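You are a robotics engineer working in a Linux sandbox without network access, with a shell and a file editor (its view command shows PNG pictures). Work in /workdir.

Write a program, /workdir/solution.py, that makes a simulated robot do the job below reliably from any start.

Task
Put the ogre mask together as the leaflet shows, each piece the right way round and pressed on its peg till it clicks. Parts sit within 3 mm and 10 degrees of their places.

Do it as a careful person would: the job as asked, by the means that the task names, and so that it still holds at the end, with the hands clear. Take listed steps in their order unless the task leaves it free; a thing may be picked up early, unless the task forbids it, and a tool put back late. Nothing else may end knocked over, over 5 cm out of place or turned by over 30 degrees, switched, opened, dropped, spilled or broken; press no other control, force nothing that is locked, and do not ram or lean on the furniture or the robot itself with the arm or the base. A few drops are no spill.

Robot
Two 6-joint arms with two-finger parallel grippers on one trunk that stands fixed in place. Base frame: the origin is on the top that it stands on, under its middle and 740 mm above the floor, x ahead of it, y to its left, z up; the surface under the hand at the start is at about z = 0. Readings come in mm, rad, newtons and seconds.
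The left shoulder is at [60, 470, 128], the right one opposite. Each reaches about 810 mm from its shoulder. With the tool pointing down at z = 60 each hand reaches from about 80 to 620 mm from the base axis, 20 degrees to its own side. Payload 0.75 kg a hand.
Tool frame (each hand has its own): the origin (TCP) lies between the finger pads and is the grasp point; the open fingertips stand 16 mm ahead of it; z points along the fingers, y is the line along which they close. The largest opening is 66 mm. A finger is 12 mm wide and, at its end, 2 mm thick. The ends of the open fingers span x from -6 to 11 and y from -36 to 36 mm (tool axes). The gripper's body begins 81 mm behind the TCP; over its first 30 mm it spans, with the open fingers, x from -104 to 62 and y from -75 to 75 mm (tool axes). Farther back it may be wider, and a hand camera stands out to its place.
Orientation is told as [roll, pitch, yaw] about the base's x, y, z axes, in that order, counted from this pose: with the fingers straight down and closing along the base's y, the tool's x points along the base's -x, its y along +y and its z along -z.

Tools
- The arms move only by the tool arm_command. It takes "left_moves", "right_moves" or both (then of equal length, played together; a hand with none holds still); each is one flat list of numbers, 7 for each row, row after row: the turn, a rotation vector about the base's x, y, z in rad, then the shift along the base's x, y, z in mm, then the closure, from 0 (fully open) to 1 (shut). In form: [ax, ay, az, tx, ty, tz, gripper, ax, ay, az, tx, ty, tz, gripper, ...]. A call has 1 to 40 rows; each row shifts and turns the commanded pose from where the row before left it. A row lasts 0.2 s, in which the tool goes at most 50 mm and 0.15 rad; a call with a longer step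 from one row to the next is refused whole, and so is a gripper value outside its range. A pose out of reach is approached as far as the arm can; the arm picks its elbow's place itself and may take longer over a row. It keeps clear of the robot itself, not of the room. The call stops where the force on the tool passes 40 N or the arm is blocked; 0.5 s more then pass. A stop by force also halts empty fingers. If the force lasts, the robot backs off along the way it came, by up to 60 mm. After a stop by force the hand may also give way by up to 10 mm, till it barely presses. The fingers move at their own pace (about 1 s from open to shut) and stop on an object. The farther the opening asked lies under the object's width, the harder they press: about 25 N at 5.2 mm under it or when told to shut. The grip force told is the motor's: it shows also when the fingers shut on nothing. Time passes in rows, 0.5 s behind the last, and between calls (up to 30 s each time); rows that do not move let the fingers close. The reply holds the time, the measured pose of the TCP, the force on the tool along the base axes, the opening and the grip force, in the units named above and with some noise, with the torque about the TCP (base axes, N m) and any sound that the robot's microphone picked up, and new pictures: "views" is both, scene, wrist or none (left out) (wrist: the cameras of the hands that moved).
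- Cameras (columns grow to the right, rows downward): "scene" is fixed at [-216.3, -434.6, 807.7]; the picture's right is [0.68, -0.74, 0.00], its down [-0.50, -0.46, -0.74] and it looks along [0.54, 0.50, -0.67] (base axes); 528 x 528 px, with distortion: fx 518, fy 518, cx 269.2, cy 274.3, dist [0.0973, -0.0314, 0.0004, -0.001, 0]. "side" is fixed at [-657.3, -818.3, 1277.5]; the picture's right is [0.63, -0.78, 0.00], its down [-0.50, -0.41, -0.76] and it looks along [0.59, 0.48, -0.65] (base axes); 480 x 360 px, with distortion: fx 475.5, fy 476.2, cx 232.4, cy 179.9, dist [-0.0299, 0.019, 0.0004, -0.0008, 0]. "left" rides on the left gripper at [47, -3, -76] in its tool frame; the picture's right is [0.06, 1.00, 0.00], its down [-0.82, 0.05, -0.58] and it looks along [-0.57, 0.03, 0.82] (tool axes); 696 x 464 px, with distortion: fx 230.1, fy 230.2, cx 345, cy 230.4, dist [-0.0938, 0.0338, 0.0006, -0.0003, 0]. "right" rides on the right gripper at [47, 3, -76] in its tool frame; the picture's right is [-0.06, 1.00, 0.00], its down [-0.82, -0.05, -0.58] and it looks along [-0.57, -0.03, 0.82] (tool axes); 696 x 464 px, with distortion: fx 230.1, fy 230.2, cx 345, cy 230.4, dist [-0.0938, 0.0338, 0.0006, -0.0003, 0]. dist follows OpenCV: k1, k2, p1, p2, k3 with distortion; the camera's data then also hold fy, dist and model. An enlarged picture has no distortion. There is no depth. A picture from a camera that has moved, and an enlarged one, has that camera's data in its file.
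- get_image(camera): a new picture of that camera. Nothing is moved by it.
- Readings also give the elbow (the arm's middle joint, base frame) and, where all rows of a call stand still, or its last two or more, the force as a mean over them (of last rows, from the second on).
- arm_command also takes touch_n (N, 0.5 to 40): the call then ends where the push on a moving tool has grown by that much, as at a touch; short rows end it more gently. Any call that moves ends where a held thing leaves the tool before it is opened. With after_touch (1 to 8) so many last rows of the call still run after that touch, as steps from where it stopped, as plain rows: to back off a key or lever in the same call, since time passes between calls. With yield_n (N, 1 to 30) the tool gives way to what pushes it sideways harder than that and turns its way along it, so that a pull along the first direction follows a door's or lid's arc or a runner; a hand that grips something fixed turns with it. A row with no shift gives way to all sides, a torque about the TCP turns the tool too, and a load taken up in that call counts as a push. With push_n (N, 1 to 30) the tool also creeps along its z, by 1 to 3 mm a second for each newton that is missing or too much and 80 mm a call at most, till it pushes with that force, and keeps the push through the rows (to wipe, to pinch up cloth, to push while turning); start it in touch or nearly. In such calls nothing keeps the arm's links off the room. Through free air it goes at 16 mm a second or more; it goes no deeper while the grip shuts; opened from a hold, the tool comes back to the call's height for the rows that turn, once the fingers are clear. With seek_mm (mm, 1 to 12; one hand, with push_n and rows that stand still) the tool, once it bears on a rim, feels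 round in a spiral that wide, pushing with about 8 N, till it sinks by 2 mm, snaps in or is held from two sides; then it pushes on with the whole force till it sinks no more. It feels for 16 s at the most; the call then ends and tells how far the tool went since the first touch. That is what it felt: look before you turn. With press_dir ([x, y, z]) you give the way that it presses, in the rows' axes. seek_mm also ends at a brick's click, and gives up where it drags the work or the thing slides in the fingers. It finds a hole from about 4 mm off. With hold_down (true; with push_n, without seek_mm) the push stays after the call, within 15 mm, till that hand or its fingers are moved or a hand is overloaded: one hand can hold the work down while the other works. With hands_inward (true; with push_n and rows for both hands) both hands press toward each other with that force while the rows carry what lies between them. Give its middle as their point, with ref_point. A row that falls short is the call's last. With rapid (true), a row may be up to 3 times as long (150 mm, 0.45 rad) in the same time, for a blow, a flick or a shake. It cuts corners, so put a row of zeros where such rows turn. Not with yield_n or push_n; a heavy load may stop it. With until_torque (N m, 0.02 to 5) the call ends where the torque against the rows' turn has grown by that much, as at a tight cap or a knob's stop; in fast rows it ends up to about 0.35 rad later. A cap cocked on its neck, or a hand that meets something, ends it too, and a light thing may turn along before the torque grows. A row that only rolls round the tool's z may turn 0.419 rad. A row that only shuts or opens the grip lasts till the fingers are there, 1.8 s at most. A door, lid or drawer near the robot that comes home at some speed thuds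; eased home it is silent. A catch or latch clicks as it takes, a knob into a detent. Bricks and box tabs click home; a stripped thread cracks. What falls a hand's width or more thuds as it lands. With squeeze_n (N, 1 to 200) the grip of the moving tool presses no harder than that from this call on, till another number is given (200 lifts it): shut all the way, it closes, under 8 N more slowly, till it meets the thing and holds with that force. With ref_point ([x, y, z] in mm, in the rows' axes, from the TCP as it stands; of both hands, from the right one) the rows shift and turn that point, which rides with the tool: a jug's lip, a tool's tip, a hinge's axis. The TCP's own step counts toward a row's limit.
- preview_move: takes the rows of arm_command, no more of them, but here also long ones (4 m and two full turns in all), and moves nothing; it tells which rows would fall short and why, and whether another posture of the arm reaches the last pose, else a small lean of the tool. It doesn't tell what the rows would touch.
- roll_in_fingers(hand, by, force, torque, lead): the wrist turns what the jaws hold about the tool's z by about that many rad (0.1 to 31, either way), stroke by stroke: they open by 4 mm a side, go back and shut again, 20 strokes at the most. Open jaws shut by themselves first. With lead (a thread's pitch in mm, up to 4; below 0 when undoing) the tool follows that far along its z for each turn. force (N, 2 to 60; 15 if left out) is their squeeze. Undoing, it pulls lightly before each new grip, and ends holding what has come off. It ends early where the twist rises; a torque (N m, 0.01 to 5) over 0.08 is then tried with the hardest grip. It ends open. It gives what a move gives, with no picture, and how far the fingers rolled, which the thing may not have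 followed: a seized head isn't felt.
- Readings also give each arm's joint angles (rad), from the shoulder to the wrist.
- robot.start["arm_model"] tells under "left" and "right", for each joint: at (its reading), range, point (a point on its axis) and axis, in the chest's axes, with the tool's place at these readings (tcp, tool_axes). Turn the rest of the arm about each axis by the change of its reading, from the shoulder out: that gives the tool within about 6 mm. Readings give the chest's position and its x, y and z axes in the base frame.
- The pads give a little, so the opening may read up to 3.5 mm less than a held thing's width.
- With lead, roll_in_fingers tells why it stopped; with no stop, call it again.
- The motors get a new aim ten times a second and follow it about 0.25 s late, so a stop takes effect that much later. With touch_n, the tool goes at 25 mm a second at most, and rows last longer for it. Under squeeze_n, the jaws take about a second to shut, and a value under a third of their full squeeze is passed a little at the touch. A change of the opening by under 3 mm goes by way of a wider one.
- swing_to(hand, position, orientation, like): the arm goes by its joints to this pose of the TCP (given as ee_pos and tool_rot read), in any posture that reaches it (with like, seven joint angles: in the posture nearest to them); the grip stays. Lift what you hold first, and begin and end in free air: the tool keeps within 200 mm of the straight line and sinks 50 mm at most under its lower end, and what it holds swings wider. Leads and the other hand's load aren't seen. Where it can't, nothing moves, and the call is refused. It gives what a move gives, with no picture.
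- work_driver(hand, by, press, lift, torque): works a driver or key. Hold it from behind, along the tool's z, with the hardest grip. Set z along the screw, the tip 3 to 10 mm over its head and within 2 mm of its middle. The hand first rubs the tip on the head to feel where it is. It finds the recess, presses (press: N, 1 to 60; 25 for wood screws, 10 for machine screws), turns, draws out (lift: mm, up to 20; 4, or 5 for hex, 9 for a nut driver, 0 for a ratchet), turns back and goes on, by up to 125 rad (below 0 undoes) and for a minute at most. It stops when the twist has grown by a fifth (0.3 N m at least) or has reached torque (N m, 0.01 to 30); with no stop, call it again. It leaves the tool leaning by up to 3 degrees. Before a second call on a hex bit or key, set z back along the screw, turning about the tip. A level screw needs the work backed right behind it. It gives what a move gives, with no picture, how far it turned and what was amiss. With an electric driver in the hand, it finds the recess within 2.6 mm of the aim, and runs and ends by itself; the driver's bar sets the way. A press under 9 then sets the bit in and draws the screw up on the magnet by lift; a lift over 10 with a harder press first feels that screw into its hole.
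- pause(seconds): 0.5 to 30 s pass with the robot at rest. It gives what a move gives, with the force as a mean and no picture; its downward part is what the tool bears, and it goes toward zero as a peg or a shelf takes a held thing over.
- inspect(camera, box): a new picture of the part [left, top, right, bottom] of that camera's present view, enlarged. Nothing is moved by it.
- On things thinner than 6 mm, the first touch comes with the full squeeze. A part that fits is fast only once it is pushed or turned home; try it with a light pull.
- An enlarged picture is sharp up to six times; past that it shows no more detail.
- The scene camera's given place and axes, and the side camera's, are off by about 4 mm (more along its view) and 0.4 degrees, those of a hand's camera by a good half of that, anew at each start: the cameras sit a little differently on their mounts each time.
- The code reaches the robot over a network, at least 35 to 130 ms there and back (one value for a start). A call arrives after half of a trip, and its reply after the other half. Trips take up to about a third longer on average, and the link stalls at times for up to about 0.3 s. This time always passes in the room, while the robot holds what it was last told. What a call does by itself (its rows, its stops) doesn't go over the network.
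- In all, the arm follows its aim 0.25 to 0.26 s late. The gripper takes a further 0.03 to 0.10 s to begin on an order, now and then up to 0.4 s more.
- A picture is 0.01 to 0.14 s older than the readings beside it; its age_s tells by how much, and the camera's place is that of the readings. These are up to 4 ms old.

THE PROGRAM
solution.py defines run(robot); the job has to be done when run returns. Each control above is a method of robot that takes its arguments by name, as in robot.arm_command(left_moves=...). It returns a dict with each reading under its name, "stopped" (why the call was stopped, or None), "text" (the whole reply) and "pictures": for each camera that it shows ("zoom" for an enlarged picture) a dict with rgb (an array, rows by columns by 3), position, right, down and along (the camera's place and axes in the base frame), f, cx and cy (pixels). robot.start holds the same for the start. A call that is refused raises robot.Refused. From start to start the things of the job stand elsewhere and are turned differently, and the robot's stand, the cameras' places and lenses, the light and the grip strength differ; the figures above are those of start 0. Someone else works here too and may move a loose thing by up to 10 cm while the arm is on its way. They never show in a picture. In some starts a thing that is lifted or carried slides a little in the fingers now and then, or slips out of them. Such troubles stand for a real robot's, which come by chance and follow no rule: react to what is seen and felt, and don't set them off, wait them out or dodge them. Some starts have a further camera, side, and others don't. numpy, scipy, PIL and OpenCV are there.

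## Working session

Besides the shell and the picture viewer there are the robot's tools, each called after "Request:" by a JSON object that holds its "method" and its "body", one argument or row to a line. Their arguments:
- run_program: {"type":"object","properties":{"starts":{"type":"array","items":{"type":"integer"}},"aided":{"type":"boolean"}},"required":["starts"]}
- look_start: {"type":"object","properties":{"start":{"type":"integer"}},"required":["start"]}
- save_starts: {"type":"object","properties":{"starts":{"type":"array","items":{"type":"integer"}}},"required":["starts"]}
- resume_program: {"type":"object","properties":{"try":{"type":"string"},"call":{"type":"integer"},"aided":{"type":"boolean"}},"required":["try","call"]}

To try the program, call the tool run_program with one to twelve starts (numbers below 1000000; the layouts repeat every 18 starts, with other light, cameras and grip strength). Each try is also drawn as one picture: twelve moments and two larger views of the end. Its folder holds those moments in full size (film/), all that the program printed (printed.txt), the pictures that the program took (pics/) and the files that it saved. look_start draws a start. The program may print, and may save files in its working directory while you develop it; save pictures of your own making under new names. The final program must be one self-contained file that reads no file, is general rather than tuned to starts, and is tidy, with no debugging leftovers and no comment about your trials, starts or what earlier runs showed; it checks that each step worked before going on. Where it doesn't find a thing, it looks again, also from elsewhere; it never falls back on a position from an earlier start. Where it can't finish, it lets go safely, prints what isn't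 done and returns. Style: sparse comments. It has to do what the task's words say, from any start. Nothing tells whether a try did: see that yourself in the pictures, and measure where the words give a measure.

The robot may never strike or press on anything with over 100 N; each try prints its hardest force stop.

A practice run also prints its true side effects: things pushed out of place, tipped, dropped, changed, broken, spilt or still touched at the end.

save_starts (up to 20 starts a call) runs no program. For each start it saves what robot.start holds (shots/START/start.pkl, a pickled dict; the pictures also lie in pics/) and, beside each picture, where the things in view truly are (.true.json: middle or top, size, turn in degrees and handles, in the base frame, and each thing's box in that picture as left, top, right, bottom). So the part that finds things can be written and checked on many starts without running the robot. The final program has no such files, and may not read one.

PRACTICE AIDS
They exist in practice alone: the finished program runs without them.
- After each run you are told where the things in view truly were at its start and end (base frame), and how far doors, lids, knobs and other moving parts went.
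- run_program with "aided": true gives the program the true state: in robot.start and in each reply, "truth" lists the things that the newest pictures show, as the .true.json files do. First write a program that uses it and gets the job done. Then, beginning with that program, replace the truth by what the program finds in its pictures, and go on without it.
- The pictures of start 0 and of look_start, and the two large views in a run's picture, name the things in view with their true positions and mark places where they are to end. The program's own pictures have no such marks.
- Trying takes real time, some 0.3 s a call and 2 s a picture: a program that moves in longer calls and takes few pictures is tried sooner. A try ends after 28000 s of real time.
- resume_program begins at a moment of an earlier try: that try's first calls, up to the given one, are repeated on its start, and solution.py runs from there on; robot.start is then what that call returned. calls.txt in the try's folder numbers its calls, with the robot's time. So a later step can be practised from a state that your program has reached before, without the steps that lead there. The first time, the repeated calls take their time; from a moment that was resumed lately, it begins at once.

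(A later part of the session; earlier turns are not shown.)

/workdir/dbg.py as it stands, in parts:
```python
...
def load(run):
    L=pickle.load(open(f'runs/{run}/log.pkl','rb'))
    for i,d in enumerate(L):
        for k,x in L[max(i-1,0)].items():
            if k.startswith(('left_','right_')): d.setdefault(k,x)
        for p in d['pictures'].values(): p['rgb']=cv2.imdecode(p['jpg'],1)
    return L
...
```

```bash
cd /workdir && awk '$1>=815' runs/019_start4/trace.txt | cut -c1-170; cat > calls.py <<'E'
import sys,pickle,numpy as np
run,a,b=sys.argv[1],int(sys.argv[2]),int(sys.argv[3])
L=pickle.load(open(f'runs/{run}/log.pkl','rb'))
for i in range(a,min(b,len(L))):
    d=L[i]; kw=d['kw']
    if d['call']=='arm_command':
        s='left' if 'left_moves' in kw else 'right'; m=np.array(kw[s+'_moves']).reshape(-1,7)
        print(i,f"t{d['clock']:.0f}",s[0],len(m),'cmd',np.round(m[:,3:6].sum(0),1),np.round(np.degrees(m[:,:3].sum(0)),1),'g%.2f'%m[-1,6],'pos',d[s+'_ee_pos'],'F',d[s+'_ft_force'],'w',d[s+'_grip_width'],d[s+'_gripper_force'],d.get('heard') or '',d['stopped'] or '')
    else: print(i,d['call'],d.get('heard') or '')
E
python3 calls.py 019_start4 828 892
```

```text
 815   see_piece R jewel<221.0 44.7 0.0 | 0.0 0.0 -90.5> False -> None [1] fit(1.00,52)jewel<221.0 44.9 0.0 | 0.0 0.0 -90.5>
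 818   descend R <221.0 44.9 3.0 | 0.0 0.0 63.8> 1.20 -> -0.93 [3] <-0.5 -0.2 -0.9 | 0.2 -0.2 0.2>
 821   see_held R -> None [1] fit(0.10,4) w 19.1 grasp <0.6 -0.1 3.0 | 6.1 13.2 154.3>
 821 > mount jewel <0.0 90.9 15.0 | 0.0 0.0 0.0>
 824  see_held R -> None [0] fit(0.96,35) w 19.1 grasp <1.1 -0.2 3.7 | 6.1 13.2 154.4>
 824  see_mask R -> True [0] fit(0.87,1382)mask<302.1 -89.2 30.0 | 0.0 0.0 -109.1>
 828  descend R <387.9 -119.0 58.0 | 0.0 0.0 -109.1> 1.20 1.50 -> -0.59 [3] <1.0 -0.4 -0.6 | 0.2 0.0 -0.0>
 829  see_held R -> None [0] fit(0.89,32) w 19.1 grasp <1.1 -0.1 3.9 | 6.0 13.1 154.4>
 829  see_mask R -> True [0] fit(0.87,823)mask<302.1 -89.2 30.0 | 0.0 0.0 -109.1>
 836  descend R <387.9 -119.0 55.5 | 0.0 0.0 -109.1> 0.55 -> -0.73 [7] <0.0 -0.3 -0.7 | 0.4 0.7 0.3>
 851  push_home R <387.9 -119.0 45.0 | 0.0 0.0 -109.1> -> -3.10 [22] clicks 10 <4.5 -2.2 -3.0 | 0.2 0.4 -0.1>
 852  ** right None heard=snap 
 853  ** right None heard=pop 
 855  see_held R -> None [0] fit(0.93,33) w 19.1 grasp <1.5 -0.2 3.4 | 6.0 13.1 154.4>
 855  see_mask R -> False [0] fit(0.32,523)mask<302.1 -89.2 30.0 | 0.0 0.0 -109.1>
 855  > find_mask 
 857   search_mask R -> True [0] fit(0.63,1592)mask<299.0 -93.1 30.0 | 0.0 0.0 -111.9>
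 859  see_held R -> None [0] fit(0.92,33) w 19.1 grasp <1.4 -0.5 3.2 | 6.0 13.0 154.5>
 859  see_mask R -> True [0] fit(0.87,1434)mask<298.3 -93.8 30.0 | 0.0 0.0 -111.9>
 863  descend R <382.7 -127.7 58.0 | 0.0 0.0 -111.9> 1.20 1.50 -> 0.70 [3] <-0.4 0.2 0.7 | 0.3 0.3 0.1>
 864  see_held R -> None [0] fit(0.94,34) w 19.1 grasp <1.1 -0.5 3.0 | 5.9 12.9 154.6>
 864  see_mask R -> True [0] fit(0.86,834)mask<298.3 -93.9 30.0 | 0.0 0.0 -111.8>
 871  descend R <382.7 -127.7 55.5 | 0.0 0.0 -111.8> 0.55 -> 0.57 [7] <-0.4 0.0 0.6 | 0.4 0.6 -0.0>
 886  ** right None heard=snap 
 887  push_home R <382.7 -127.7 45.0 | 0.0 0.0 -111.8> -> -2.03 [23] clicks 12 <2.5 -1.4 -2.0 | 0.4 1.2 -0.0>
 888  ** right None heard=pop 
 890  see_mask R -> True [0] fit(0.88,1313)mask<296.9 -95.5 30.0 | 0.0 0.0 -112.8>
 890  offset R jewel <0.0 90.9 15.0 | 0.0 0.0 0.0> -> None [0] fit(0.00,0)<0.0 0.0 -0.0 | -0.0 0.0 -0.0>
 890 > recover 
828 inspect 
829 t1111 r 2 cmd [-0.5  0.9 -1.4] [ 0.4  0.  -0.1] g1.00 pos [386.4, -119.4, 78.3] F [2.6, 2.4, 4.0] w 19.1 23.9  
830 t1112 r 2 cmd [2.5 0.5 4.4] [-0.3 -0.4  0.2] g1.00 pos [384.8, -121.2, 78.4] F [-6.6, -8.0, -1.3] w 19.1 24.2  
831 t1114 r 2 cmd [-1.4 -2.8 -5.9] [-0.3 -0.1  0.1] g1.00 pos [386.4, -120.4, 77.1] F [2.2, 2.4, 3.6] w 19.1 24.2  
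832 t1114 r 2 cmd [-0.7 -1.3 -0.1] [-0.3  0.3 -0.5] g1.00 pos [387.5, -121.5, 76.8] F [2.3, 2.1, 1.4] w 19.1 24.1  
833 t1116 r 2 cmd [-1.8  0.3 -0.2] [ 0.1  0.6 -0.2] g1.00 pos [385.0, -122.0, 75.3] F [1.3, 1.3, 1.8] w 19.1 24.0  
834 t1117 r 2 cmd [1.9 1.5 0.6] [ 0.4 -0.6  0.1] g1.00 pos [385.4, -122.3, 75.2] F [-1.3, -0.7, 2.1] w 19.1 24.0  
835 t1118 r 2 cmd [0.3 0.9 0.2] [ 0.2 -0.2  0.4] g1.00 pos [385.6, -121.4, 75.4] F [-0.6, 1.5, 2.4] w 19.1 24.3  
836 t1119 r 2 cmd [-0.5 -1.1 -3. ] [ 0.  -0.1 -0.2] g1.00 pos [385.9, -121.0, 73.5] F [0.8, 0.4, 2.2] w 19.1 23.9  
837 t1120 r 2 cmd [-0.1 -0.6 -1.8] [-0.  -0.2  0. ] g1.00 pos [386.1, -120.8, 73.2] F [2.5, 2.4, 3.6] w 19.1 24.5  
838 t1121 r 2 cmd [-0.3 -0.8 -1.8] [-0.1 -0.1  0.1] g1.00 pos [385.0, -121.9, 70.6] F [2.1, 2.0, 3.1] w 19.1 24.3  
839 t1122 r 2 cmd [-0.5  0.3 -1.8] [ 0.3 -0.  -0.1] g1.00 pos [384.9, -121.9, 68.0] F [3.6, 5.1, 3.2] w 19.1 24.1  
840 t1123 r 2 cmd [-0.9 -1.  -2.2] [-0.3  0.3  0. ] g1.00 pos [384.2, -122.2, 67.3] F [-1.8, -2.6, 1.1] w 19.1 24.1  
841 t1124 r 2 cmd [-0.9 -1.  -2.2] [-0.3  0.3  0. ] g1.00 pos [384.3, -122.1, 66.9] F [2.9, 2.4, 4.6] w 19.1 24.5  
842 t1125 r 2 cmd [-0.9 -1.  -2.2] [-0.3  0.3  0. ] g1.00 pos [383.1, -123.8, 65.1] F [-0.9, -1.5, 1.7] w 19.1 23.7  
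843 t1126 r 2 cmd [-0.9 -1.  -2.2] [-0.3  0.3  0. ] g1.00 pos [383.1, -123.8, 64.8] F [2.4, 2.0, 4.0] w 19.1 24.0  
844 t1127 r 2 cmd [-0.9 -1.  -2.2] [-0.3  0.3  0. ] g1.00 pos [382.9, -124.0, 64.3] F [0.2, 0.0, 5.6] w 19.1 23.8  
845 t1128 r 2 cmd [-1.  -1.  -2.2] [-0.3  0.3  0. ] g1.00 pos [383.0, -123.9, 63.8] F [5.4, 5.9, 8.6] w 19.1 24.0  
846 t1129 r 2 cmd [-1.  -1.  -2.1] [-0.3  0.3  0. ] g1.00 pos [382.6, -124.6, 63.0] F [3.3, 3.6, 8.3] w 19.1 23.6  
847 t1130 r 2 cmd [-1.  -1.  -2.1] [-0.3  0.3  0. ] g1.00 pos [382.4, -124.9, 62.6] F [1.1, 2.4, 8.1] w 19.1 24.1  
848 t1131 r 2 cmd [-1.  -1.  -2.1] [-0.3  0.3  0. ] g1.00 pos [382.3, -125.0, 62.6] F [3.0, 1.2, 11.7] w 19.0 24.0  
849 t1132 r 2 cmd [-1.  -1.  -2.1] [-0.3  0.3  0. ] g1.00 pos [382.3, -125.0, 62.5] F [2.7, 2.5, 13.4] w 19.0 24.0  
850 t1133 r 2 cmd [ 5.5  5.8 12.6] [ 1.8 -1.7 -0. ] g1.00 pos [382.4, -124.9, 62.6] F [0.6, 2.1, 6.0] w 19.0 23.8  
851 t1134 r 4 cmd [ 3.8  4.2 28.2] [ 1.5 -1.4  0. ] g1.00 pos [379.4, -126.8, 66.9] F [0.2, 1.5, -10.0] w 19.1 24.0 snap 
852 t1136 r 3 cmd [-2. -2. 26.] [-0.3  0.4  0. ] g1.00 pos [379.4, -127.1, 98.3] F [0.8, -0.4, -5.2] w 19.1 24.5 pop 
853 t1137 r 2 cmd [6.8 4.5 7.5] [0.  0.1 0.1] g1.00 pos [386.5, -122.2, 114.0] F [-5.0, -6.1, -3.0] w 19.1 23.5  
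854 inspect 
855 t1141 r 12 cmd [-121.6    2.4  170. ] [-11.8   9.3  12.8] g1.00 pos [270.4, -117.7, 287.5] F [-5.4, -9.0, -8.6] w 19.1 24.2  
856 get_image 
857 t1148 r 12 cmd [ 113.6  -12.2 -179.2] [ 10.4  -8.7 -15.8] g1.00 pos [381.7, -128.1, 114.9] F [0.8, 1.8, 4.3] w 19.1 24.1  
858 inspect 
859 t1150 r 4 cmd [ -2.6  -0.2 -23.7] [-0.3  0.2  0.5] g1.00 pos [379.4, -130.2, 89.9] F [0.5, 2.3, 3.7] w 19.1 23.6  
860 t1151 r 3 cmd [ 0.2 -0.1 -7.6] [-0.3  0.1  0. ] g1.00 pos [379.5, -130.2, 82.6] F [0.1, -0.3, 3.3] w 19.1 24.5  
861 t1152 r 2 cmd [ 0.  0. -3.] [ 0.3 -0.3  0.1] g1.00 pos [380.4, -130.3, 79.7] F [1.8, 1.6, 3.9] w 19.1 24.0  
862 t1153 r 2 cmd [-0.8  0.  -1.9] [ 0.2  0.1 -0.1] g1.00 pos [380.0, -130.0, 78.5] F [1.3, 1.2, 3.1] w 19.1 24.2  
863 inspect 
864 t1155 r 2 cmd [-1.7 -0.2 -2.7] [ 0.3  0.3 -0.2] g1.00 pos [377.9, -130.7, 74.9] F [2.3, 2.2, 3.4] w 19.1 23.5  
865 t1156 r 2 cmd [ 2.4 -0.1  0.4] [-0.1 -0.8  0.3] g1.00 pos [379.2, -130.3, 74.9] F [0.7, -0.7, 3.0] w 19.1 24.5  
866 t1157 r 2 cmd [0.5 0.2 0.1] [ 0.  -0.2  0. ] g1.00 pos [379.1, -130.3, 74.6] F [0.4, -0.7, 2.5] w 19.1 23.8  
867 t1158 r 2 cmd [0.6 0.2 0.2] [ 0.1 -0.2  0.1] g1.00 pos [379.8, -130.0, 74.1] F [-0.3, 0.6, 2.9] w 19.1 24.4  
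868 t1159 r 2 cmd [1.3 1.7 3.4] [ 0.2  0.  -0.4] g1.00 pos [378.9, -130.9, 73.8] F [-3.0, -2.7, -0.2] w 19.1 24.1  
869 t1160 r 2 cmd [0.9 0.9 1.3] [ 0.2 -0.2  0. ] g1.00 pos [379.3, -130.5, 74.0] F [-4.2, -2.7, -0.6] w 19.1 23.9  
870 t1162 r 2 cmd [0.4 0.5 1.2] [ 0. -0. -0.] g1.00 pos [380.0, -129.7, 75.7] F [-6.7, -7.3, -1.4] w 19.1 23.8  
871 t1162 r 2 cmd [-3.2 -3.2 -6.6] [-0.4  0.4  0. ] g1.00 pos [380.6, -129.3, 74.5] F [2.4, 1.7, 2.3] w 19.1 24.1  
872 t1164 r 2 cmd [-0.8 -0.8 -1.8] [-0.1  0.1  0. ] g1.00 pos [379.4, -130.5, 72.7] F [2.8, 1.8, 2.8] w 19.1 25.0  
873 t1164 r 2 cmd [ 0.3  0.4 -1.8] [ 0.3 -0.3  0.1] g1.00 pos [379.6, -130.3, 69.0] F [0.7, 0.7, 1.6] w 19.1 24.3  
874 t1166 r 2 cmd [-0.1 -0.1 -2.6] [ 0.3 -0.3  0. ] g1.00 pos [379.5, -130.4, 68.2] F [3.4, 4.0, 4.5] w 19.1 23.8  
875 t1167 r 2 cmd [-0.1 -0.1 -1.8] [ 0.2 -0.2  0. ] g1.00 pos [379.3, -130.0, 66.4] F [2.6, 3.0, 3.1] w 19.1 23.7  
876 t1168 r 2 cmd [-1.  -1.  -2.2] [-0.3  0.3 -0. ] g1.00 pos [378.6, -130.8, 64.4] F [0.0, 1.2, 2.1] w 19.1 23.9  
877 t1169 r 2 cmd [-1.  -1.  -2.2] [-0.3  0.3 -0. ] g1.00 pos [378.4, -131.1, 64.1] F [1.0, 2.6, 5.1] w 19.1 23.9  
878 t1170 r 2 cmd [-1.  -1.  -2.1] [-0.3  0.3 -0. ] g1.00 pos [377.8, -131.6, 62.9] F [-1.9, -2.2, 3.9] w 19.1 24.6  
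879 t1171 r 2 cmd [-1.  -1.  -2.1] [-0.3  0.3 -0. ] g1.00 pos [377.9, -131.5, 62.8] F [0.2, -0.1, 7.0] w 19.1 24.3  
880 t1172 r 2 cmd [-1.  -1.  -2.1] [-0.3  0.3 -0. ] g1.00 pos [377.9, -131.5, 62.8] F [5.0, 5.0, 11.0] w 19.1 23.6  
881 t1173 r 2 cmd [-1.  -1.  -2.1] [-0.3  0.3 -0. ] g1.00 pos [377.8, -131.7, 62.7] F [2.4, 3.3, 8.6] w 19.1 24.1  
882 t1174 r 2 cmd [-1.  -1.  -2.1] [-0.3  0.3 -0. ] g1.00 pos [377.8, -131.7, 62.7] F [3.8, 4.1, 11.6] w 19.1 24.3  
883 t1175 r 2 cmd [-1.  -1.  -2.1] [-0.3  0.3 -0. ] g1.00 pos [377.6, -132.2, 62.6] F [0.6, 1.3, 11.9] w 19.1 24.1  
884 t1176 r 2 cmd [-1.  -1.  -2.1] [-0.3  0.3 -0. ] g1.00 pos [377.6, -132.3, 62.5] F [4.7, 5.9, 13.9] w 19.1 23.7  
885 t1177 r 2 cmd [-1. -1. -2.] [-0.3  0.3 -0. ] g1.00 pos [377.6, -132.2, 62.5] F [5.4, 5.0, 18.2] w 19.1 23.7 snap 
886 t1178 r 2 cmd [ 6.5  7.  14.2] [ 2.1 -1.9  0. ] g1.00 pos [377.7, -132.0, 62.5] F [1.9, 1.5, 9.1] w 19.1 24.1  
887 t1180 r 1 cmd [0. 0. 0.] [ 0. -0. -0.] g0.64 pos [377.1, -130.8, 62.9] F [-0.1, 0.3, -0.2] w 23.7 0.1 pop 
888 t1182 r 8 cmd [ 3.   4.2 66.3] [ 2.  -1.8  0.3] g0.64 pos [376.5, -131.3, 109.7] F [0.0, 0.9, -6.3] w 23.7 0.0  
889 inspect 
890 t1184 r 2 cmd [-0.3 -0.  15.3] [-0.1  0.2  0.1] g0.64 pos [376.7, -130.8, 125.3] F [-0.1, 0.1, -5.5] w 23.7 0.1  
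891 t1187 r 10 cmd [ -81.7 -220.2   81.8] [ -9.3  13.6 -19.1] g0.64 pos [299.6, -346.2, 221.1] F [7.4, 4.2, 2.7] w 23.7 0.0  
```

```bash
cd /workdir && python3 calls.py 018_start1 545 559; echo; python3 calls.py 019_start0 530 548; echo;  python3 calls.py 019_start2 928 945; echo; python3 calls.py 019_start3 630 643; echo; python3 calls.py 019_start4 638 651
```

```text
545 t705 r 2 cmd [-1.6 -3.6 -5.7] [-0.4  0.2  0. ] g1.00 pos [238.7, -73.0, 60.6] F [-1.4, -1.3, 2.8] w 19.5 32.7  
546 t706 r 2 cmd [-0.3 -0.6 -1.8] [ 0. -0.  0.] g1.00 pos [238.7, -73.2, 60.2] F [1.1, 1.4, 4.0] w 19.5 32.4  
547 t707 r 2 cmd [-1.  -0.1 -1.7] [ 0.2  0.2 -0.1] g1.00 pos [238.7, -73.0, 57.7] F [2.5, 5.4, 2.9] w 19.5 33.0  
548 t708 r 2 cmd [-0.3 -0.8 -1.8] [ 0. -0.  0.] g1.00 pos [238.2, -74.6, 55.0] F [2.9, 3.6, 3.3] w 19.5 32.7  
549 t709 r 2 cmd [-0.3 -0.4 -1.5] [-0.1  0.1 -0. ] g1.00 pos [238.2, -74.7, 54.5] F [2.6, 2.9, 3.8] w 19.5 33.4  
550 t710 r 2 cmd [-0.3 -0.4 -1.5] [-0.1  0.1 -0. ] g1.00 pos [238.0, -75.2, 53.5] F [0.1, -2.4, 1.7] w 19.5 33.4  
551 t711 r 2 cmd [-0.3 -0.4 -1.5] [-0.1  0.1 -0. ] g1.00 pos [238.0, -75.3, 53.3] F [0.9, 2.0, 4.2] w 19.5 32.6  
552 t712 r 2 cmd [-0.3 -0.4 -1.5] [-0.1  0.1 -0. ] g1.00 pos [238.1, -75.2, 52.9] F [1.3, 1.7, 5.2] w 19.5 33.4  
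553 t713 r 2 cmd [-0.3 -0.4 -1.5] [-0.1  0.1 -0. ] g1.00 pos [238.7, -75.3, 51.2] F [1.8, 2.6, 8.7] w 19.5 33.2 snap 
554 t714 r 2 cmd [0.2 0.4 0.4] [ 0.1 -0.   0.3] g1.00 pos [238.7, -75.3, 51.3] F [0.1, -1.2, 7.4] w 19.5 32.8  
555 t715 r 1 cmd [0. 0. 0.] [ 0. -0. -0.] g0.64 pos [237.5, -75.8, 48.7] F [0.6, -1.0, 3.3] w 23.7 0.0 pop 
556 t717 r 8 cmd [ 2.   3.5 61.8] [ 1.7 -0.8 -0.1] g0.64 pos [237.2, -76.0, 95.3] F [-0.1, 0.5, -5.8] w 23.6 0.0  
557 inspect 
558 t720 r 2 cmd [ 0.1 -0.  27.5] [-0.1  0.  -0.1] g0.64 pos [237.2, -75.3, 123.8] F [0.3, -0.7, -5.9] w 23.6 0.1  

530 t691 r 2 cmd [ 0.  -0.8 -2.4] [ 0.  -0.2  0. ] g1.00 pos [258.0, -141.5, 63.8] F [0.3, 0.7, 3.3] w 19.8 25.3  
531 t692 r 2 cmd [-1.4  0.3 -1.8] [ 0.3  0.3 -0.3] g1.00 pos [257.6, -141.9, 61.6] F [2.4, 3.0, 5.7] w 19.8 25.3  
532 t693 r 2 cmd [-0.9  0.5 -1.9] [ 0.4  0.1 -0.2] g1.00 pos [257.6, -142.2, 60.0] F [2.8, 0.6, 4.5] w 19.8 24.5  
533 t694 r 2 cmd [ 1.6 -1.1 -2.1] [-0.  -0.5  0.2] g1.00 pos [257.9, -142.1, 57.8] F [2.8, 5.6, 8.6] w 19.8 25.3  
534 t695 r 2 cmd [-0.5 -0.9 -1.4] [-0.3  0.1  0. ] g1.00 pos [257.9, -142.2, 57.8] F [0.1, 1.0, 5.5] w 19.8 24.8  
535 t696 r 2 cmd [-0.5 -0.9 -1.4] [-0.3  0.1  0. ] g1.00 pos [257.8, -142.3, 57.4] F [4.3, 6.5, 10.3] w 19.8 25.1  
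536 t697 r 2 cmd [-0.5 -0.9 -1.4] [-0.3  0.1  0. ] g1.00 pos [257.8, -142.4, 57.3] F [1.7, 2.8, 8.4] w 19.8 24.8  
537 t698 r 2 cmd [-0.5 -0.9 -1.4] [-0.3  0.1  0. ] g1.00 pos [257.8, -142.7, 57.3] F [0.8, 0.5, 7.7] w 19.8 25.3  
538 t699 r 2 cmd [-0.5 -0.9 -1.4] [-0.3  0.1  0. ] g1.00 pos [257.7, -142.8, 57.2] F [3.4, 5.4, 11.6] w 19.8 24.7  
539 t700 r 2 cmd [-0.5 -0.9 -1.4] [-0.3  0.1  0. ] g1.00 pos [257.7, -143.0, 57.1] F [0.8, 0.6, 10.4] w 19.8 24.6  
540 t701 r 2 cmd [-0.5 -0.9 -1.4] [-0.3  0.1  0. ] g1.00 pos [257.7, -143.0, 57.0] F [2.9, 6.2, 13.0] w 19.8 25.0  
541 t702 r 2 cmd [-0.5 -0.9 -1.4] [-0.3  0.1  0. ] g1.00 pos [257.7, -143.1, 56.9] F [4.6, 5.8, 13.6] w 19.8 25.3  
542 t703 r 2 cmd [-0.5 -0.9 -1.4] [-0.3  0.1  0. ] g1.00 pos [257.7, -143.0, 56.8] F [0.9, 1.0, 14.0] w 19.8 25.3 snap 
543 t704 r 2 cmd [4.  5.1 9.3] [ 1.7 -1.3 -0.2] g1.00 pos [257.6, -143.0, 56.8] F [-0.3, 0.6, 4.0] w 19.8 24.2  
544 t705 r 1 cmd [0. 0. 0.] [ 0.  0. -0.] g0.64 pos [255.8, -144.1, 55.6] F [0.5, 1.2, 2.5] w 23.6 0.0 pop, pop 
545 t707 r 8 cmd [ 0.8  2.2 61.4] [ 1.7 -0.9  0.6] g0.64 pos [254.7, -145.9, 104.4] F [1.1, 1.4, -5.2] w 23.6 0.1  
546 inspect 
547 t710 r 2 cmd [-1.9 -2.  27. ] [-0.1  0.2  0.1] g0.64 pos [253.1, -147.1, 130.1] F [1.4, 0.3, -4.8] w 23.6 0.1  

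928 t1093 r 2 cmd [-0.1  0.  -2.2] [ 0.3 -0.1  0.1] g1.00 pos [237.0, -117.5, 55.2] F [2.4, 5.8, 1.1] w 19.4 31.3  
929 t1094 r 2 cmd [ 0.2  0.7 -1.9] [ 0.4 -0.1  0.1] g1.00 pos [237.0, -117.1, 54.7] F [1.7, 5.8, 5.5] w 19.4 31.6  
930 t1095 r 2 cmd [-0.1 -0.  -1.9] [ 0.2 -0.1  0. ] g1.00 pos [237.2, -116.6, 54.4] F [1.3, 3.8, 5.7] w 19.4 31.5  
931 t1096 r 2 cmd [-0.1 -0.  -1.9] [ 0.2 -0.1  0. ] g1.00 pos [237.1, -116.7, 53.7] F [0.6, 3.6, 8.7] w 19.4 30.9  
932 t1097 r 2 cmd [-0.1 -0.  -1.9] [ 0.2 -0.1 -0.1] g1.00 pos [237.1, -116.6, 53.5] F [0.5, 2.7, 9.9] w 19.4 30.5  
933 t1098 r 2 cmd [-0.1 -0.  -1.9] [ 0.2 -0.1  0. ] g1.00 pos [237.2, -116.3, 53.2] F [0.5, 1.2, 12.8] w 19.4 30.9  
934 t1099 r 2 cmd [-0.1 -0.  -1.9] [ 0.3 -0.1 -0.3] g1.00 pos [237.3, -115.9, 52.8] F [-1.3, 0.1, 13.8] w 19.4 31.2  
935 t1100 r 2 cmd [-0.1  0.1 -1.2] [ 0.3 -0.1  0. ] g1.00 pos [237.3, -115.3, 52.3] F [-1.2, 0.0, 14.8] w 19.4 31.1  
936 t1101 r 2 cmd [-0.1  0.1 -1.1] [ 0.4 -0.1  0. ] g1.00 pos [237.3, -115.2, 51.9] F [-1.3, -0.5, 14.9] w 19.4 31.5  
937 t1102 r 2 cmd [0.  0.3 0. ] [ 0.5 -0.2  0. ] g1.00 pos [237.3, -115.1, 51.8] F [-0.8, 0.1, 15.5] w 19.4 31.1  
938 t1102 r 2 cmd [0.  0.3 0.2] [ 0.6 -0.2  0.1] g1.00 pos [237.2, -115.1, 51.6] F [-0.1, 0.4, 13.9] w 19.4 30.9  
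939 t1104 r 2 cmd [-0.   0.2 -0.2] [ 0.5 -0.2  0. ] g1.00 pos [237.2, -114.7, 50.9] F [-2.0, -0.2, 13.8] w 19.4 31.0 snap 
940 t1104 r 2 cmd [0.1 0.2 0.9] [ 0.1 -0.1 -0. ] g1.00 pos [237.1, -114.7, 50.9] F [-1.2, -1.9, 10.6] w 19.4 30.6  
941 t1106 r 1 cmd [0. 0. 0.] [0. 0. 0.] g0.64 pos [237.1, -113.6, 50.9] F [-2.4, -2.4, 8.3] w 23.3 0.0 pop 
942 t1108 r 8 cmd [ 1.6  4.5 63.1] [ 2.  -1.1  0.1] g0.64 pos [239.0, -112.4, 98.1] F [0.7, 0.1, -5.4] w 23.6 0.0 pop 
943 inspect 
944 t1110 r 2 cmd [ 1.7  0.1 25.4] [ 0.2 -0.2 -0. ] g0.64 pos [239.7, -110.9, 124.5] F [0.1, 0.7, -5.1] w 23.6 0.1  

630 t817 r 2 cmd [ 0.1  0.4 -1.6] [ 0.3 -0.1  0.1] g1.00 pos [185.4, -90.5, 60.1] F [2.2, 1.8, 3.8] w 19.5 32.8  
631 t818 r 2 cmd [-0.  -0.1 -1.6] [ 0.2 -0.1  0. ] g1.00 pos [185.5, -90.6, 57.5] F [2.2, 4.0, 2.5] w 19.5 33.2  
632 t819 r 2 cmd [-0.3 -0.5 -1.3] [-0.1  0.1 -0. ] g1.00 pos [185.4, -90.7, 57.3] F [2.3, 4.1, 2.1] w 19.5 32.8  
633 t820 r 2 cmd [-0.3 -0.5 -1.3] [-0.1  0.1 -0. ] g1.00 pos [185.5, -90.8, 56.7] F [2.4, 3.7, 6.1] w 19.5 32.3  
634 t821 r 2 cmd [-0.3 -0.5 -1.3] [-0.1  0.1 -0. ] g1.00 pos [185.5, -90.9, 56.5] F [2.2, 0.9, 4.2] w 19.5 32.7  
635 t822 r 2 cmd [-0.3 -0.5 -1.3] [-0.1  0.1 -0. ] g1.00 pos [185.5, -91.0, 56.4] F [2.1, 2.1, 4.8] w 19.5 33.0  
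636 t823 r 2 cmd [-0.3 -0.5 -1.3] [-0.1  0.1 -0. ] g1.00 pos [185.4, -91.5, 55.4] F [2.2, 3.2, 6.7] w 19.5 32.7  
637 t824 r 2 cmd [-0.3 -0.5 -1.3] [-0.1  0.1 -0. ] g1.00 pos [185.7, -91.7, 54.5] F [0.7, -4.1, 6.9] w 19.5 32.7 snap 
638 t825 r 2 cmd [1.2 0.3 1.5] [ 0.3 -0.2  0.1] g1.00 pos [185.8, -91.8, 54.6] F [0.1, 0.4, 7.7] w 19.5 32.6  
639 t826 r 1 cmd [0. 0. 0.] [ 0. -0. -0.] g0.64 pos [185.7, -91.9, 54.7] F [0.1, 0.6, 1.8] w 23.5 0.1  
640 t828 r 8 cmd [ 2.8  3.9 63.4] [ 2.1 -0.8  0.1] g0.64 pos [185.4, -91.5, 104.0] F [0.2, 0.9, -5.5] w 23.5 0.1  
641 inspect 
642 t831 r 2 cmd [ 0.4  0.9 22.8] [ 0.1 -0.  -0.1] g0.64 pos [185.7, -90.1, 126.5] F [-0.2, -0.1, -6.3] w 23.5 0.2  

638 t845 r 2 cmd [ 2.6  0.4 -0.1] [ 0.1 -0.7 -0.2] g1.00 pos [277.5, -42.2, 66.0] F [-3.8, -7.1, 0.2] w 19.9 24.3  
639 t846 r 2 cmd [ 0.4  0.8 -0. ] [ 0.2 -0.1  0.2] g1.00 pos [277.9, -41.6, 65.8] F [-2.6, -4.1, 1.2] w 19.9 23.5  
640 t847 r 2 cmd [-0.6 -1.2 -3.3] [-0.1  0.  -0. ] g1.00 pos [278.4, -40.6, 65.0] F [-0.1, -1.1, 2.6] w 19.9 23.8  
641 t848 r 2 cmd [-0.4 -0.8 -1.8] [-0.1  0.  -0. ] g1.00 pos [278.5, -40.2, 64.0] F [1.1, 2.6, 3.3] w 19.9 23.8  
642 t849 r 2 cmd [-0.6 -1.2 -1.9] [-0.2  0.1 -0. ] g1.00 pos [276.9, -41.1, 60.4] F [2.8, 5.1, 3.5] w 19.9 23.6  
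643 t850 r 2 cmd [-0.   0.7 -1.8] [ 0.4 -0.1 -0.1] g1.00 pos [276.8, -40.9, 59.9] F [0.6, 1.9, 3.7] w 19.9 23.9  
644 t851 r 2 cmd [-0.1 -0.  -1.7] [ 0.1 -0.1 -0. ] g1.00 pos [276.8, -41.3, 56.1] F [2.4, 4.0, 3.2] w 19.9 24.3  
645 t852 r 2 cmd [-0.3 -0.4 -1.8] [-0.2  0.1 -0. ] g1.00 pos [276.5, -41.7, 55.2] F [0.6, 1.1, 6.0] w 19.9 24.0 snap 
646 t853 r 2 cmd [0.2 0.3 0. ] [ 0.1 -0.1 -0. ] g1.00 pos [276.4, -41.7, 55.3] F [1.3, 1.7, 7.1] w 19.9 24.2  
647 t856 r 1 cmd [0. 0. 0.] [-0. -0.  0.] g0.64 pos [275.5, -41.8, 56.0] F [-2.2, -4.2, -0.4] w 23.6 0.0  
648 t858 r 8 cmd [ 0.2  1.6 63.9] [ 1.5 -0.7  0.1] g0.64 pos [276.2, -41.6, 103.7] F [3.9, 6.4, -2.7] w 23.6 0.1  
649 inspect 
650 t861 r 2 cmd [ 0.3  0.1 23. ] [-0.   0.   0.4] g0.64 pos [276.0, -41.9, 125.7] F [0.1, 0.1, -5.3] w 23.6 0.0  
```

```bash
cd /workdir && python3 - <<'E'
import pickle
L=pickle.load(open('runs/019_start0/log.pkl','rb'))
print(L[544]['text']); print(L[542]['text'])
print([k for k in L[544]])
E
python3 calls.py 019_start0 592 617
```

```text
clock: 705.2
left_ee_pos: [262.0, 342.6, 247.5]
left_tool_rot: [-0.068, -0.016, -0.511]
left_ft_force: [0.2, 0.0, -0.9]
left_mean force: [-0.55, 0.1, -0.01]
left_wrist_torque: [0.01, -0.03, 0.04]
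left_grip_width: 32.3
left_gripper_force: 0.0
left_joint angles: [0.506, -0.407, 0.0, 1.911, 0.068, 1.621, -0.003]
left_elbow: [4.5, 500.6, 425.7]
right_ee_pos: [255.8, -144.1, 55.6]
right_tool_rot: [0.08, 0.078, 1.375]
right_ft_force: [0.5, 1.2, 2.5]
right_mean force: [0.31, 0.93, 3.48]
right_wrist_torque: [0.08, -0.09, 0.04]
right_grip_width: 23.6
right_gripper_force: 0.0
right_joint angles: [1.005, 0.276, 0.0, 1.806, 0.051, 1.164, -0.391]
right_elbow: [134.6, -355.9, 402.4]
right joints allow a turn about the tool's z of: [3.316, -2.618]
chest position: [0.1, -0.3, 127.9]
chest axes: [[1.0, 0.0, 0.0], [0.0, 1.0, 0.0], [0.0, 0.0, 1.0]]
heard: pop, pop
clock: 703.0
left_ee_pos: [262.1, 342.4, 247.7]
left_tool_rot: [-0.068, -0.016, -0.511]
left_ft_force: [-1.6, 0.9, -0.4]
left_wrist_torque: [-0.02, 0.01, 0.01]
left_grip_width: 32.3
left_gripper_force: 0.0
left_joint angles: [0.506, -0.407, 0.0, 1.911, 0.068, 1.621, -0.003]
left_elbow: [4.5, 500.6, 425.7]
right_ee_pos: [257.7, -143.0, 56.8]
right_tool_rot: [0.076, 0.073, 1.367]
right_ft_force: [0.9, 1.0, 14.0]
right_wrist_torque: [0.5, -0.67, -0.04]
right_grip_width: 19.8
right_gripper_force: 25.3
right_joint angles: [1.004, 0.274, 0.0, 1.801, 0.051, 1.161, -0.384]
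right_elbow: [135.0, -352.5, 400.5]
right joints allow a turn about the tool's z of: [3.316, -2.618]
chest position: [0.1, -0.3, 127.9]
chest axes: [[1.0, 0.0, 0.0001], [0.0, 1.0, -0.0001], [-0.0001, 0.0001, 1.0]]
heard: snap
['stopped', 'text', 'clock', 'left_ee_pos', 'left_tool_rot', 'left_ft_force', 'left_mean force', 'left_wrist_torque', 'left_grip_width', 'left_gripper_force', 'left_joint angles', 'left_elbow', 'right_ee_pos', 'right_tool_rot', 'right_ft_force', 'right_mean force', 'right_wrist_torque', 'right_grip_width', 'right_gripper_force', 'right_joint angles', 'right_elbow', "right joints allow a turn about the tool's z of", 'chest position', 'chest axes', 'heard', 'pictures', 'tag', 'call', 'kw']
592 inspect 
593 t777 r 2 cmd [-0.9 -0.8 -1.6] [-0.   0.1 -0. ] g1.00 pos [292.1, -216.3, 60.3] F [0.6, 1.5, 3.4] w 24.5 25.2  
594 t778 r 2 cmd [-0.2 -0.4 -1.8] [ 0.1 -0.1 -0. ] g1.00 pos [291.5, -216.5, 58.3] F [1.1, 0.3, 4.7] w 24.5 25.1  
595 t779 r 2 cmd [ 0.1 -0.  -1.9] [ 0.2 -0.2 -0. ] g1.00 pos [291.8, -216.5, 55.6] F [2.1, 3.0, 1.4] w 24.5 25.1  
596 t780 r 2 cmd [ 0.   0.1 -1.9] [ 0.3 -0.2 -0.1] g1.00 pos [291.4, -216.3, 54.5] F [1.2, 1.4, 2.5] w 24.5 24.6  
597 t781 r 2 cmd [-0.1 -0.1 -1.9] [ 0.2 -0.2 -0. ] g1.00 pos [291.7, -216.4, 52.3] F [1.8, 2.7, 6.8] w 24.5 24.9  
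598 t782 r 2 cmd [-0.6 -0.6 -1.2] [-0.2  0.2  0. ] g1.00 pos [292.0, -216.2, 52.1] F [3.8, 3.5, 9.5] w 24.5 25.0  
599 t783 r 2 cmd [-0.6 -0.7 -1.2] [-0.2  0.2  0. ] g1.00 pos [292.1, -216.1, 52.1] F [4.5, 4.6, 11.2] w 24.5 25.1  
600 t784 r 2 cmd [-0.6 -0.7 -1.2] [-0.2  0.2  0. ] g1.00 pos [292.1, -216.2, 52.1] F [2.0, 2.7, 10.4] w 24.5 25.3  
601 t785 r 2 cmd [-0.6 -0.7 -1.2] [-0.2  0.2  0. ] g1.00 pos [291.8, -216.2, 51.8] F [4.6, 4.3, 13.2] w 24.5 24.7  
602 t786 r 2 cmd [-0.6 -0.7 -1.2] [-0.2  0.2  0. ] g1.00 pos [291.7, -216.3, 51.8] F [0.5, 0.0, 12.4] w 24.5 25.0  
603 t787 r 2 cmd [-0.6 -0.7 -1.2] [-0.2  0.2  0. ] g1.00 pos [291.0, -216.4, 51.7] F [2.4, 3.2, 14.3] w 24.5 25.6  
604 t788 r 2 cmd [-0.6 -0.7 -1.2] [-0.2  0.2  0. ] g1.00 pos [289.9, -216.4, 50.4] F [-1.0, 1.5, 13.2] w 24.5 24.9  
605 t789 r 2 cmd [-0.6 -0.7 -1.1] [-0.2  0.2  0. ] g1.00 pos [289.8, -216.5, 50.3] F [3.0, 3.5, 14.3] w 24.5 25.5  
606 t790 r 2 cmd [-0.6 -0.7 -1.1] [-0.2  0.2  0. ] g1.00 pos [289.6, -216.4, 50.2] F [1.1, 3.0, 15.8] w 24.5 25.1  
607 t791 r 2 cmd [-0.6 -0.7 -1.1] [-0.2  0.2  0. ] g1.00 pos [289.4, -216.4, 50.1] F [0.7, 2.1, 16.4] w 24.5 24.9  
608 t792 r 2 cmd [-0.6 -0.7 -1.1] [-0.2  0.2  0. ] g1.00 pos [289.2, -216.3, 49.9] F [0.7, 3.7, 19.5] w 24.4 25.4  
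609 t793 r 2 cmd [-0.6 -0.7 -1.1] [-0.2  0.2  0. ] g1.00 pos [289.1, -216.4, 49.9] F [-1.5, 0.8, 20.0] w 24.4 24.8  
610 t794 r 2 cmd [-0.6 -0.7 -1.1] [-0.2  0.2  0. ] g1.00 pos [289.0, -216.5, 49.9] F [1.2, 4.3, 22.5] w 24.4 25.0  
611 t795 r 2 cmd [-0.6 -0.7 -1.1] [-0.2  0.2  0. ] g1.00 pos [289.0, -216.5, 49.8] F [3.2, 5.5, 27.0] w 24.4 25.3  
612 t796 r 2 cmd [ 5.8  6.2 10.9] [ 1.9 -1.8 -0. ] g1.00 pos [288.8, -216.3, 49.8] F [-0.5, 1.1, 8.9] w 24.4 25.0  
613 t796 r 1 cmd [0. 0. 0.] [0. 0. 0.] g0.56 pos [288.4, -219.8, 47.0] F [-0.1, 0.5, 2.3] w 29.2 0.2  
614 t799 r 8 cmd [ 0.7  2.2 58.8] [ 1.6 -1.   0.3] g0.56 pos [287.7, -221.1, 95.8] F [-0.3, 0.3, -6.1] w 29.3 0.2  
615 inspect 
616 t802 r 3 cmd [-1.3 -1.8 35.8] [0.  0.1 0.2] g0.56 pos [286.4, -222.6, 131.0] F [0.5, 1.0, -5.3] w 29.3 0.1  
```

```bash
cd /workdir && python3 - <<'E'
import pickle
L=pickle.load(open('runs/018_start1/log.pkl','rb'))
for i in (0,618,621,744):
    print(i,L[i]['call'])
    for t in L[i].get('truth',[]) if isinstance(L[i].get('truth'),list) else [L[i].get('truth')]: print('   ',str(t)[:900])
E
```

```text
0 start
    {'name': 'ogre mask', 'centre': [280.0, -110.0, 19.0], 'size': [222.0, 222.0, 38.0], 'yaw': -99.0, 'tilt': 0, 'foot_top_z': [0.0, 38.0]}
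    {'name': 'carved nose', 'centre': [319.0, 33.0, 15.0], 'size': [43.0, 52.0, 30.0], 'yaw': -90.0, 'tilt': 0, 'foot_top_z': [0.0, 30.0]}
    {'name': 'round eye', 'centre': [95.0, 5.0, 10.0], 'size': [30.0, 30.0, 19.0], 'yaw': -67.0, 'tilt': 0, 'foot_top_z': [0.0, 19.0]}
    {'name': 'round eye', 'centre': [111.0, 86.0, 10.0], 'size': [30.0, 30.0, 19.0], 'yaw': -141.0, 'tilt': 0, 'foot_top_z': [0.0, 19.0]}
    {'name': 'gilt diadem', 'centre': [445.0, 58.0, 12.0], 'size': [114.0, 45.0, 23.0], 'yaw': 45.0, 'tilt': 0, 'foot_top_z': [0.0, 23.0]}
    {'name': 'eyebrow', 'centre': [153.0, 35.0, 8.0], 'size': [51.0, 19.0, 15.0], 'yaw': -86.0, 'tilt': 0, 'foot_top_z': [0.0, 15.0]}
    {'name': 'eyebrow', 'centre': [209.0, 116.0, 8.0], 'size': [51.0, 19.0, 15.0], 'yaw': -169.0, 'tilt': 0, 'foot_top_z': [0.0, 15.0]}
    {'name': 'fanged mouth', 'centre': [275.0, 257.0, 8.0], 'size': [74.0, 29.0, 15.0], 'yaw': -25.0, 'tilt': 0, 'foot_top_z': [0.0, 15.0]}
    {'name': 'moustache', 'centre': [93.0, 269.0, 8.0], 'size': [108.0, 25.0, 15.0], 'yaw': -149.0, 'tilt': 0, 'foot_top_z': [0.0, 15.0]}
    {'name': 'ear ornament', 'centre': [393.0, 174.0, 10.0], 'size': [26.0, 72.0, 20.0], 'yaw': -107.0, 'tilt': 0, 'foot_top_z': [0.0, 20.0]}
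    {'name': 'ear ornament', 'centre': [316.0, 167.0, 10.0], 'size': [26.0, 72.0, 20.0], 'yaw': 41.0, 'tilt': 0, 'foot_top_z': [0.0, 20.0]}
    {'name': 'brow jewel', 'centre': [369.0, 312.0, 8.0], 'size': [20.0, 20.0, 16.0], 'yaw': 42.0, 'tilt': 0, 'foot_top_z': [0.0, 16.0]}
    {'name': 'leaflet', 'centre': [583.0, -159.0, 133.0], 'size': [420.0, 193.0, 265.0], 'yaw': -99.0, 'tilt': 0, 'foot_top_z': [0.0, 265.0]}
618 arm_command
    {'name': 'ogre mask', 'centre': [273.0, -115.0, 19.0], 'size': [222.0, 222.0, 38.0], 'yaw': -100.0, 'tilt': 0, 'foot_top_z': [0.0, 38.0]}
    {'name': 'carved nose', 'centre': [274.0, -115.0, 45.0], 'size': [43.0, 52.0, 30.0], 'yaw': -99.0, 'tilt': 1, 'foot_top_z': [29.0, 60.0]}
    {'name': 'round eye', 'centre': [303.0, -86.0, 40.0], 'size': [30.0, 30.0, 19.0], 'yaw': -18.0, 'tilt': 0, 'foot_top_z': [30.0, 50.0]}
    {'name': 'round eye', 'centre': [290.0, -153.0, 40.0], 'size': [30.0, 30.0, 19.0], 'yaw': 178.0, 'tilt': 0, 'foot_top_z': [30.0, 50.0]}
    {'name': 'gilt diadem', 'centre': [367.0, -132.0, 42.0], 'size': [114.0, 45.0, 23.0], 'yaw': -101.0, 'tilt': 0, 'foot_top_z': [30.0, 53.0]}
    {'name': 'eyebrow', 'centre': [320.0, -160.0, 38.0], 'size': [51.0, 19.0, 15.0], 'yaw': -101.0, 'tilt': 0, 'foot_top_z': [30.0, 45.0]}
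    {'name': 'eyebrow', 'centre': [334.0, -90.0, 38.0], 'size': [51.0, 19.0, 15.0], 'yaw': -101.0, 'tilt': 0, 'foot_top_z': [30.0, 45.0]}
    {'name': 'fanged mouth', 'centre': [200.0, -102.0, 38.0], 'size': [74.0, 29.0, 15.0], 'yaw': -101.0, 'tilt': 0, 'foot_top_z': [30.0, 45.0]}
    {'name': 'moustache', 'centre': [234.0, -108.0, 38.0], 'size': [108.0, 25.0, 15.0], 'yaw': -100.0, 'tilt': 0, 'foot_top_z': [30.0, 45.0]}
    {'name': 'ear ornament', 'centre': [393.0, 174.0, 10.0], 'size': [26.0, 72.0, 20.0], 'yaw': -107.0, 'tilt': 0, 'foot_top_z': [0.0, 20.0]}
    {'name': 'ear ornament', 'centre': [262.0, -205.0, 24.0], 'size': [26.0, 72.0, 20.0], 'yaw': -100.0, 'tilt': 2, 'foot_top_z': [13.0, 35.0]}
    {'name': 'brow jewel', 'centre': [369.0, 312.0, 8.0], 'size': [20.0, 20.0, 16.0], 'yaw': 42.0, 'tilt': 0, 'foot_top_z': [0.0, 16.0]}
    {'name': 'leaflet', 'centre': [583.0, -159.0, 133.0], 'size': [420.0, 193.0, 265.0], 'yaw': -99.0, 'tilt': 0, 'foot_top_z': [0.0, 265.0]}
    {'name': 'desk fan speed dial', 'centre': [539.0, 679.0, 202.0], 'handles': [[539.0, 679.0, 201.0]], 'moves': 'turns', 'axis': [0.0, 0.0, -1.0], 'pivot': [539.0, 679.0, 191.0], 'now': 0.0, 'shut_open': [0.0, 120.0]}
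    {'name': 'enamel tin', 'centre': [518.0, -569.0, 26.0], 'size': [55.0, 55.0, 52.0], 'yaw': -99.0, 'tilt': 0, 'foot_top_z': [0.0, 52.0]}
621 inspect
    {'name': 'ogre mask', 'centre': [272.0, -117.0, 19.0], 'size': [222.0, 222.0, 38.0], 'yaw': -101.0, 'tilt': 0, 'foot_top_z': [0.0, 38.0]}
    {'name': 'carved nose', 'centre': [273.0, -117.0, 45.0], 'size': [43.0, 52.0, 30.0], 'yaw': -99.0, 'tilt': 1, 'foot_top_z': [29.0, 60.0]}
    {'name': 'round eye', 'centre': [302.0, -88.0, 40.0], 'size': [30.0, 30.0, 19.0], 'yaw': -18.0, 'tilt': 0, 'foot_top_z': [30.0, 50.0]}
    {'name': 'round eye', 'centre': [289.0, -155.0, 40.0], 'size': [30.0, 30.0, 19.0], 'yaw': 177.0, 'tilt': 0, 'foot_top_z': [30.0, 50.0]}
    {'name': 'gilt diadem', 'centre': [366.0, -135.0, 42.0], 'size': [114.0, 45.0, 23.0], 'yaw': -101.0, 'tilt': 0, 'foot_top_z': [30.0, 53.0]}
    {'name': 'eyebrow', 'centre': [319.0, -163.0, 38.0], 'size': [51.0, 19.0, 15.0], 'yaw': -101.0, 'tilt': 0, 'foot_top_z': [30.0, 45.0]}
    {'name': 'eyebrow', 'centre': [333.0, -92.0, 38.0], 'size': [51.0, 19.0, 15.0], 'yaw': -102.0, 'tilt': 0, 'foot_top_z': [30.0, 45.0]}
    {'name': 'fanged mouth', 'centre': [200.0, -103.0, 38.0], 'size': [74.0, 29.0, 15.0], 'yaw': -101.0, 'tilt': 0, 'foot_top_z': [30.0, 45.0]}
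    {'name': 'moustache', 'centre': [233.0, -110.0, 38.0], 'size': [108.0, 25.0, 15.0], 'yaw': -101.0, 'tilt': 0, 'foot_top_z': [30.0, 45.0]}
    {'name': 'ear ornament', 'centre': [393.0, 174.0, 10.0], 'size': [26.0, 72.0, 20.0], 'yaw': -107.0, 'tilt': 0, 'foot_top_z': [0.0, 20.0]}
    {'name': 'ear ornament', 'centre': [261.0, -207.0, 24.0], 'size': [26.0, 72.0, 20.0], 'yaw': -101.0, 'tilt': 0, 'foot_top_z': [14.0, 34.0]}
    {'name': 'brow jewel', 'centre': [369.0, 312.0, 8.0], 'size': [20.0, 20.0, 16.0], 'yaw': 42.0, 'tilt': 0, 'foot_top_z': [0.0, 16.0]}
    {'name': 'leaflet', 'centre': [583.0, -159.0, 133.0], 'size': [420.0, 193.0, 265.0], 'yaw': -99.0, 'tilt': 0, 'foot_top_z': [0.0, 265.0]}
    {'name': 'desk fan speed dial', 'centre': [539.0, 679.0, 202.0], 'handles': [[539.0, 679.0, 201.0]], 'moves': 'turns', 'axis': [0.0, 0.0, -1.0], 'pivot': [539.0, 679.0, 191.0], 'now': 0.0, 'shut_open': [0.0, 120.0]}
    {'name': 'enamel tin', 'centre': [518.0, -569.0, 26.0], 'size': [55.0, 55.0, 52.0], 'yaw': -99.0, 'tilt': 0, 'foot_top_z': [0.0, 52.0]}
744 inspect
    {'name': 'ogre mask', 'centre': [268.0, -121.0, 19.0], 'size': [222.0, 222.0, 38.0], 'yaw': -102.0, 'tilt': 0, 'foot_top_z': [0.0, 38.0]}
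    {'name': 'carved nose', 'centre': [270.0, -121.0, 44.0], 'size': [43.0, 52.0, 30.0], 'yaw': -101.0, 'tilt': 1, 'foot_top_z': [29.0, 60.0]}
    {'name': 'round eye', 'centre': [299.0, -93.0, 40.0], 'size': [30.0, 30.0, 19.0], 'yaw': -20.0, 'tilt': 0, 'foot_top_z': [30.0, 50.0]}
    {'name': 'round eye', 'centre': [285.0, -160.0, 40.0], 'size': [30.0, 30.0, 19.0], 'yaw': 176.0, 'tilt': 0, 'foot_top_z': [30.0, 50.0]}
    {'name': 'gilt diadem', 'centre': [362.0, -142.0, 42.0], 'size': [114.0, 45.0, 23.0], 'yaw': -103.0, 'tilt': 0, 'foot_top_z': [30.0, 53.0]}
    {'name': 'eyebrow', 'centre': [315.0, -168.0, 38.0], 'size': [51.0, 19.0, 15.0], 'yaw': -103.0, 'tilt': 0, 'foot_top_z': [30.0, 45.0]}
    {'name': 'eyebrow', 'centre': [330.0, -98.0, 38.0], 'size': [51.0, 19.0, 15.0], 'yaw': -103.0, 'tilt': 0, 'foot_top_z': [30.0, 45.0]}
    {'name': 'fanged mouth', 'centre': [197.0, -105.0, 38.0], 'size': [74.0, 29.0, 15.0], 'yaw': -103.0, 'tilt': 0, 'foot_top_z': [30.0, 45.0]}
    {'name': 'moustache', 'centre': [230.0, -113.0, 38.0], 'size': [108.0, 25.0, 15.0], 'yaw': -102.0, 'tilt': 0, 'foot_top_z': [30.0, 45.0]}
    {'name': 'ear ornament', 'centre': [294.0, -35.0, 24.0], 'size': [26.0, 72.0, 20.0], 'yaw': -102.0, 'tilt': 0, 'foot_top_z': [14.0, 34.0]}
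    {'name': 'ear ornament', 'centre': [255.0, -210.0, 24.0], 'size': [26.0, 72.0, 20.0], 'yaw': -102.0, 'tilt': 0, 'foot_top_z': [14.0, 34.0]}
    {'name': 'brow jewel', 'centre': [356.0, -140.0, 53.0], 'size': [20.0, 20.0, 16.0], 'yaw': 31.0, 'tilt': 0, 'foot_top_z': [45.0, 61.0]}
    {'name': 'leaflet', 'centre': [583.0, -159.0, 133.0], 'size': [420.0, 193.0, 265.0], 'yaw': -99.0, 'tilt': 0, 'foot_top_z': [0.0, 265.0]}
    {'name': 'desk fan speed dial', 'centre': [539.0, 679.0, 202.0], 'handles': [[539.0, 679.0, 201.0]], 'moves': 'turns', 'axis': [0.0, 0.0, -1.0], 'pivot': [539.0, 679.0, 191.0], 'now': 0.0, 'shut_open': [0.0, 120.0]}
```

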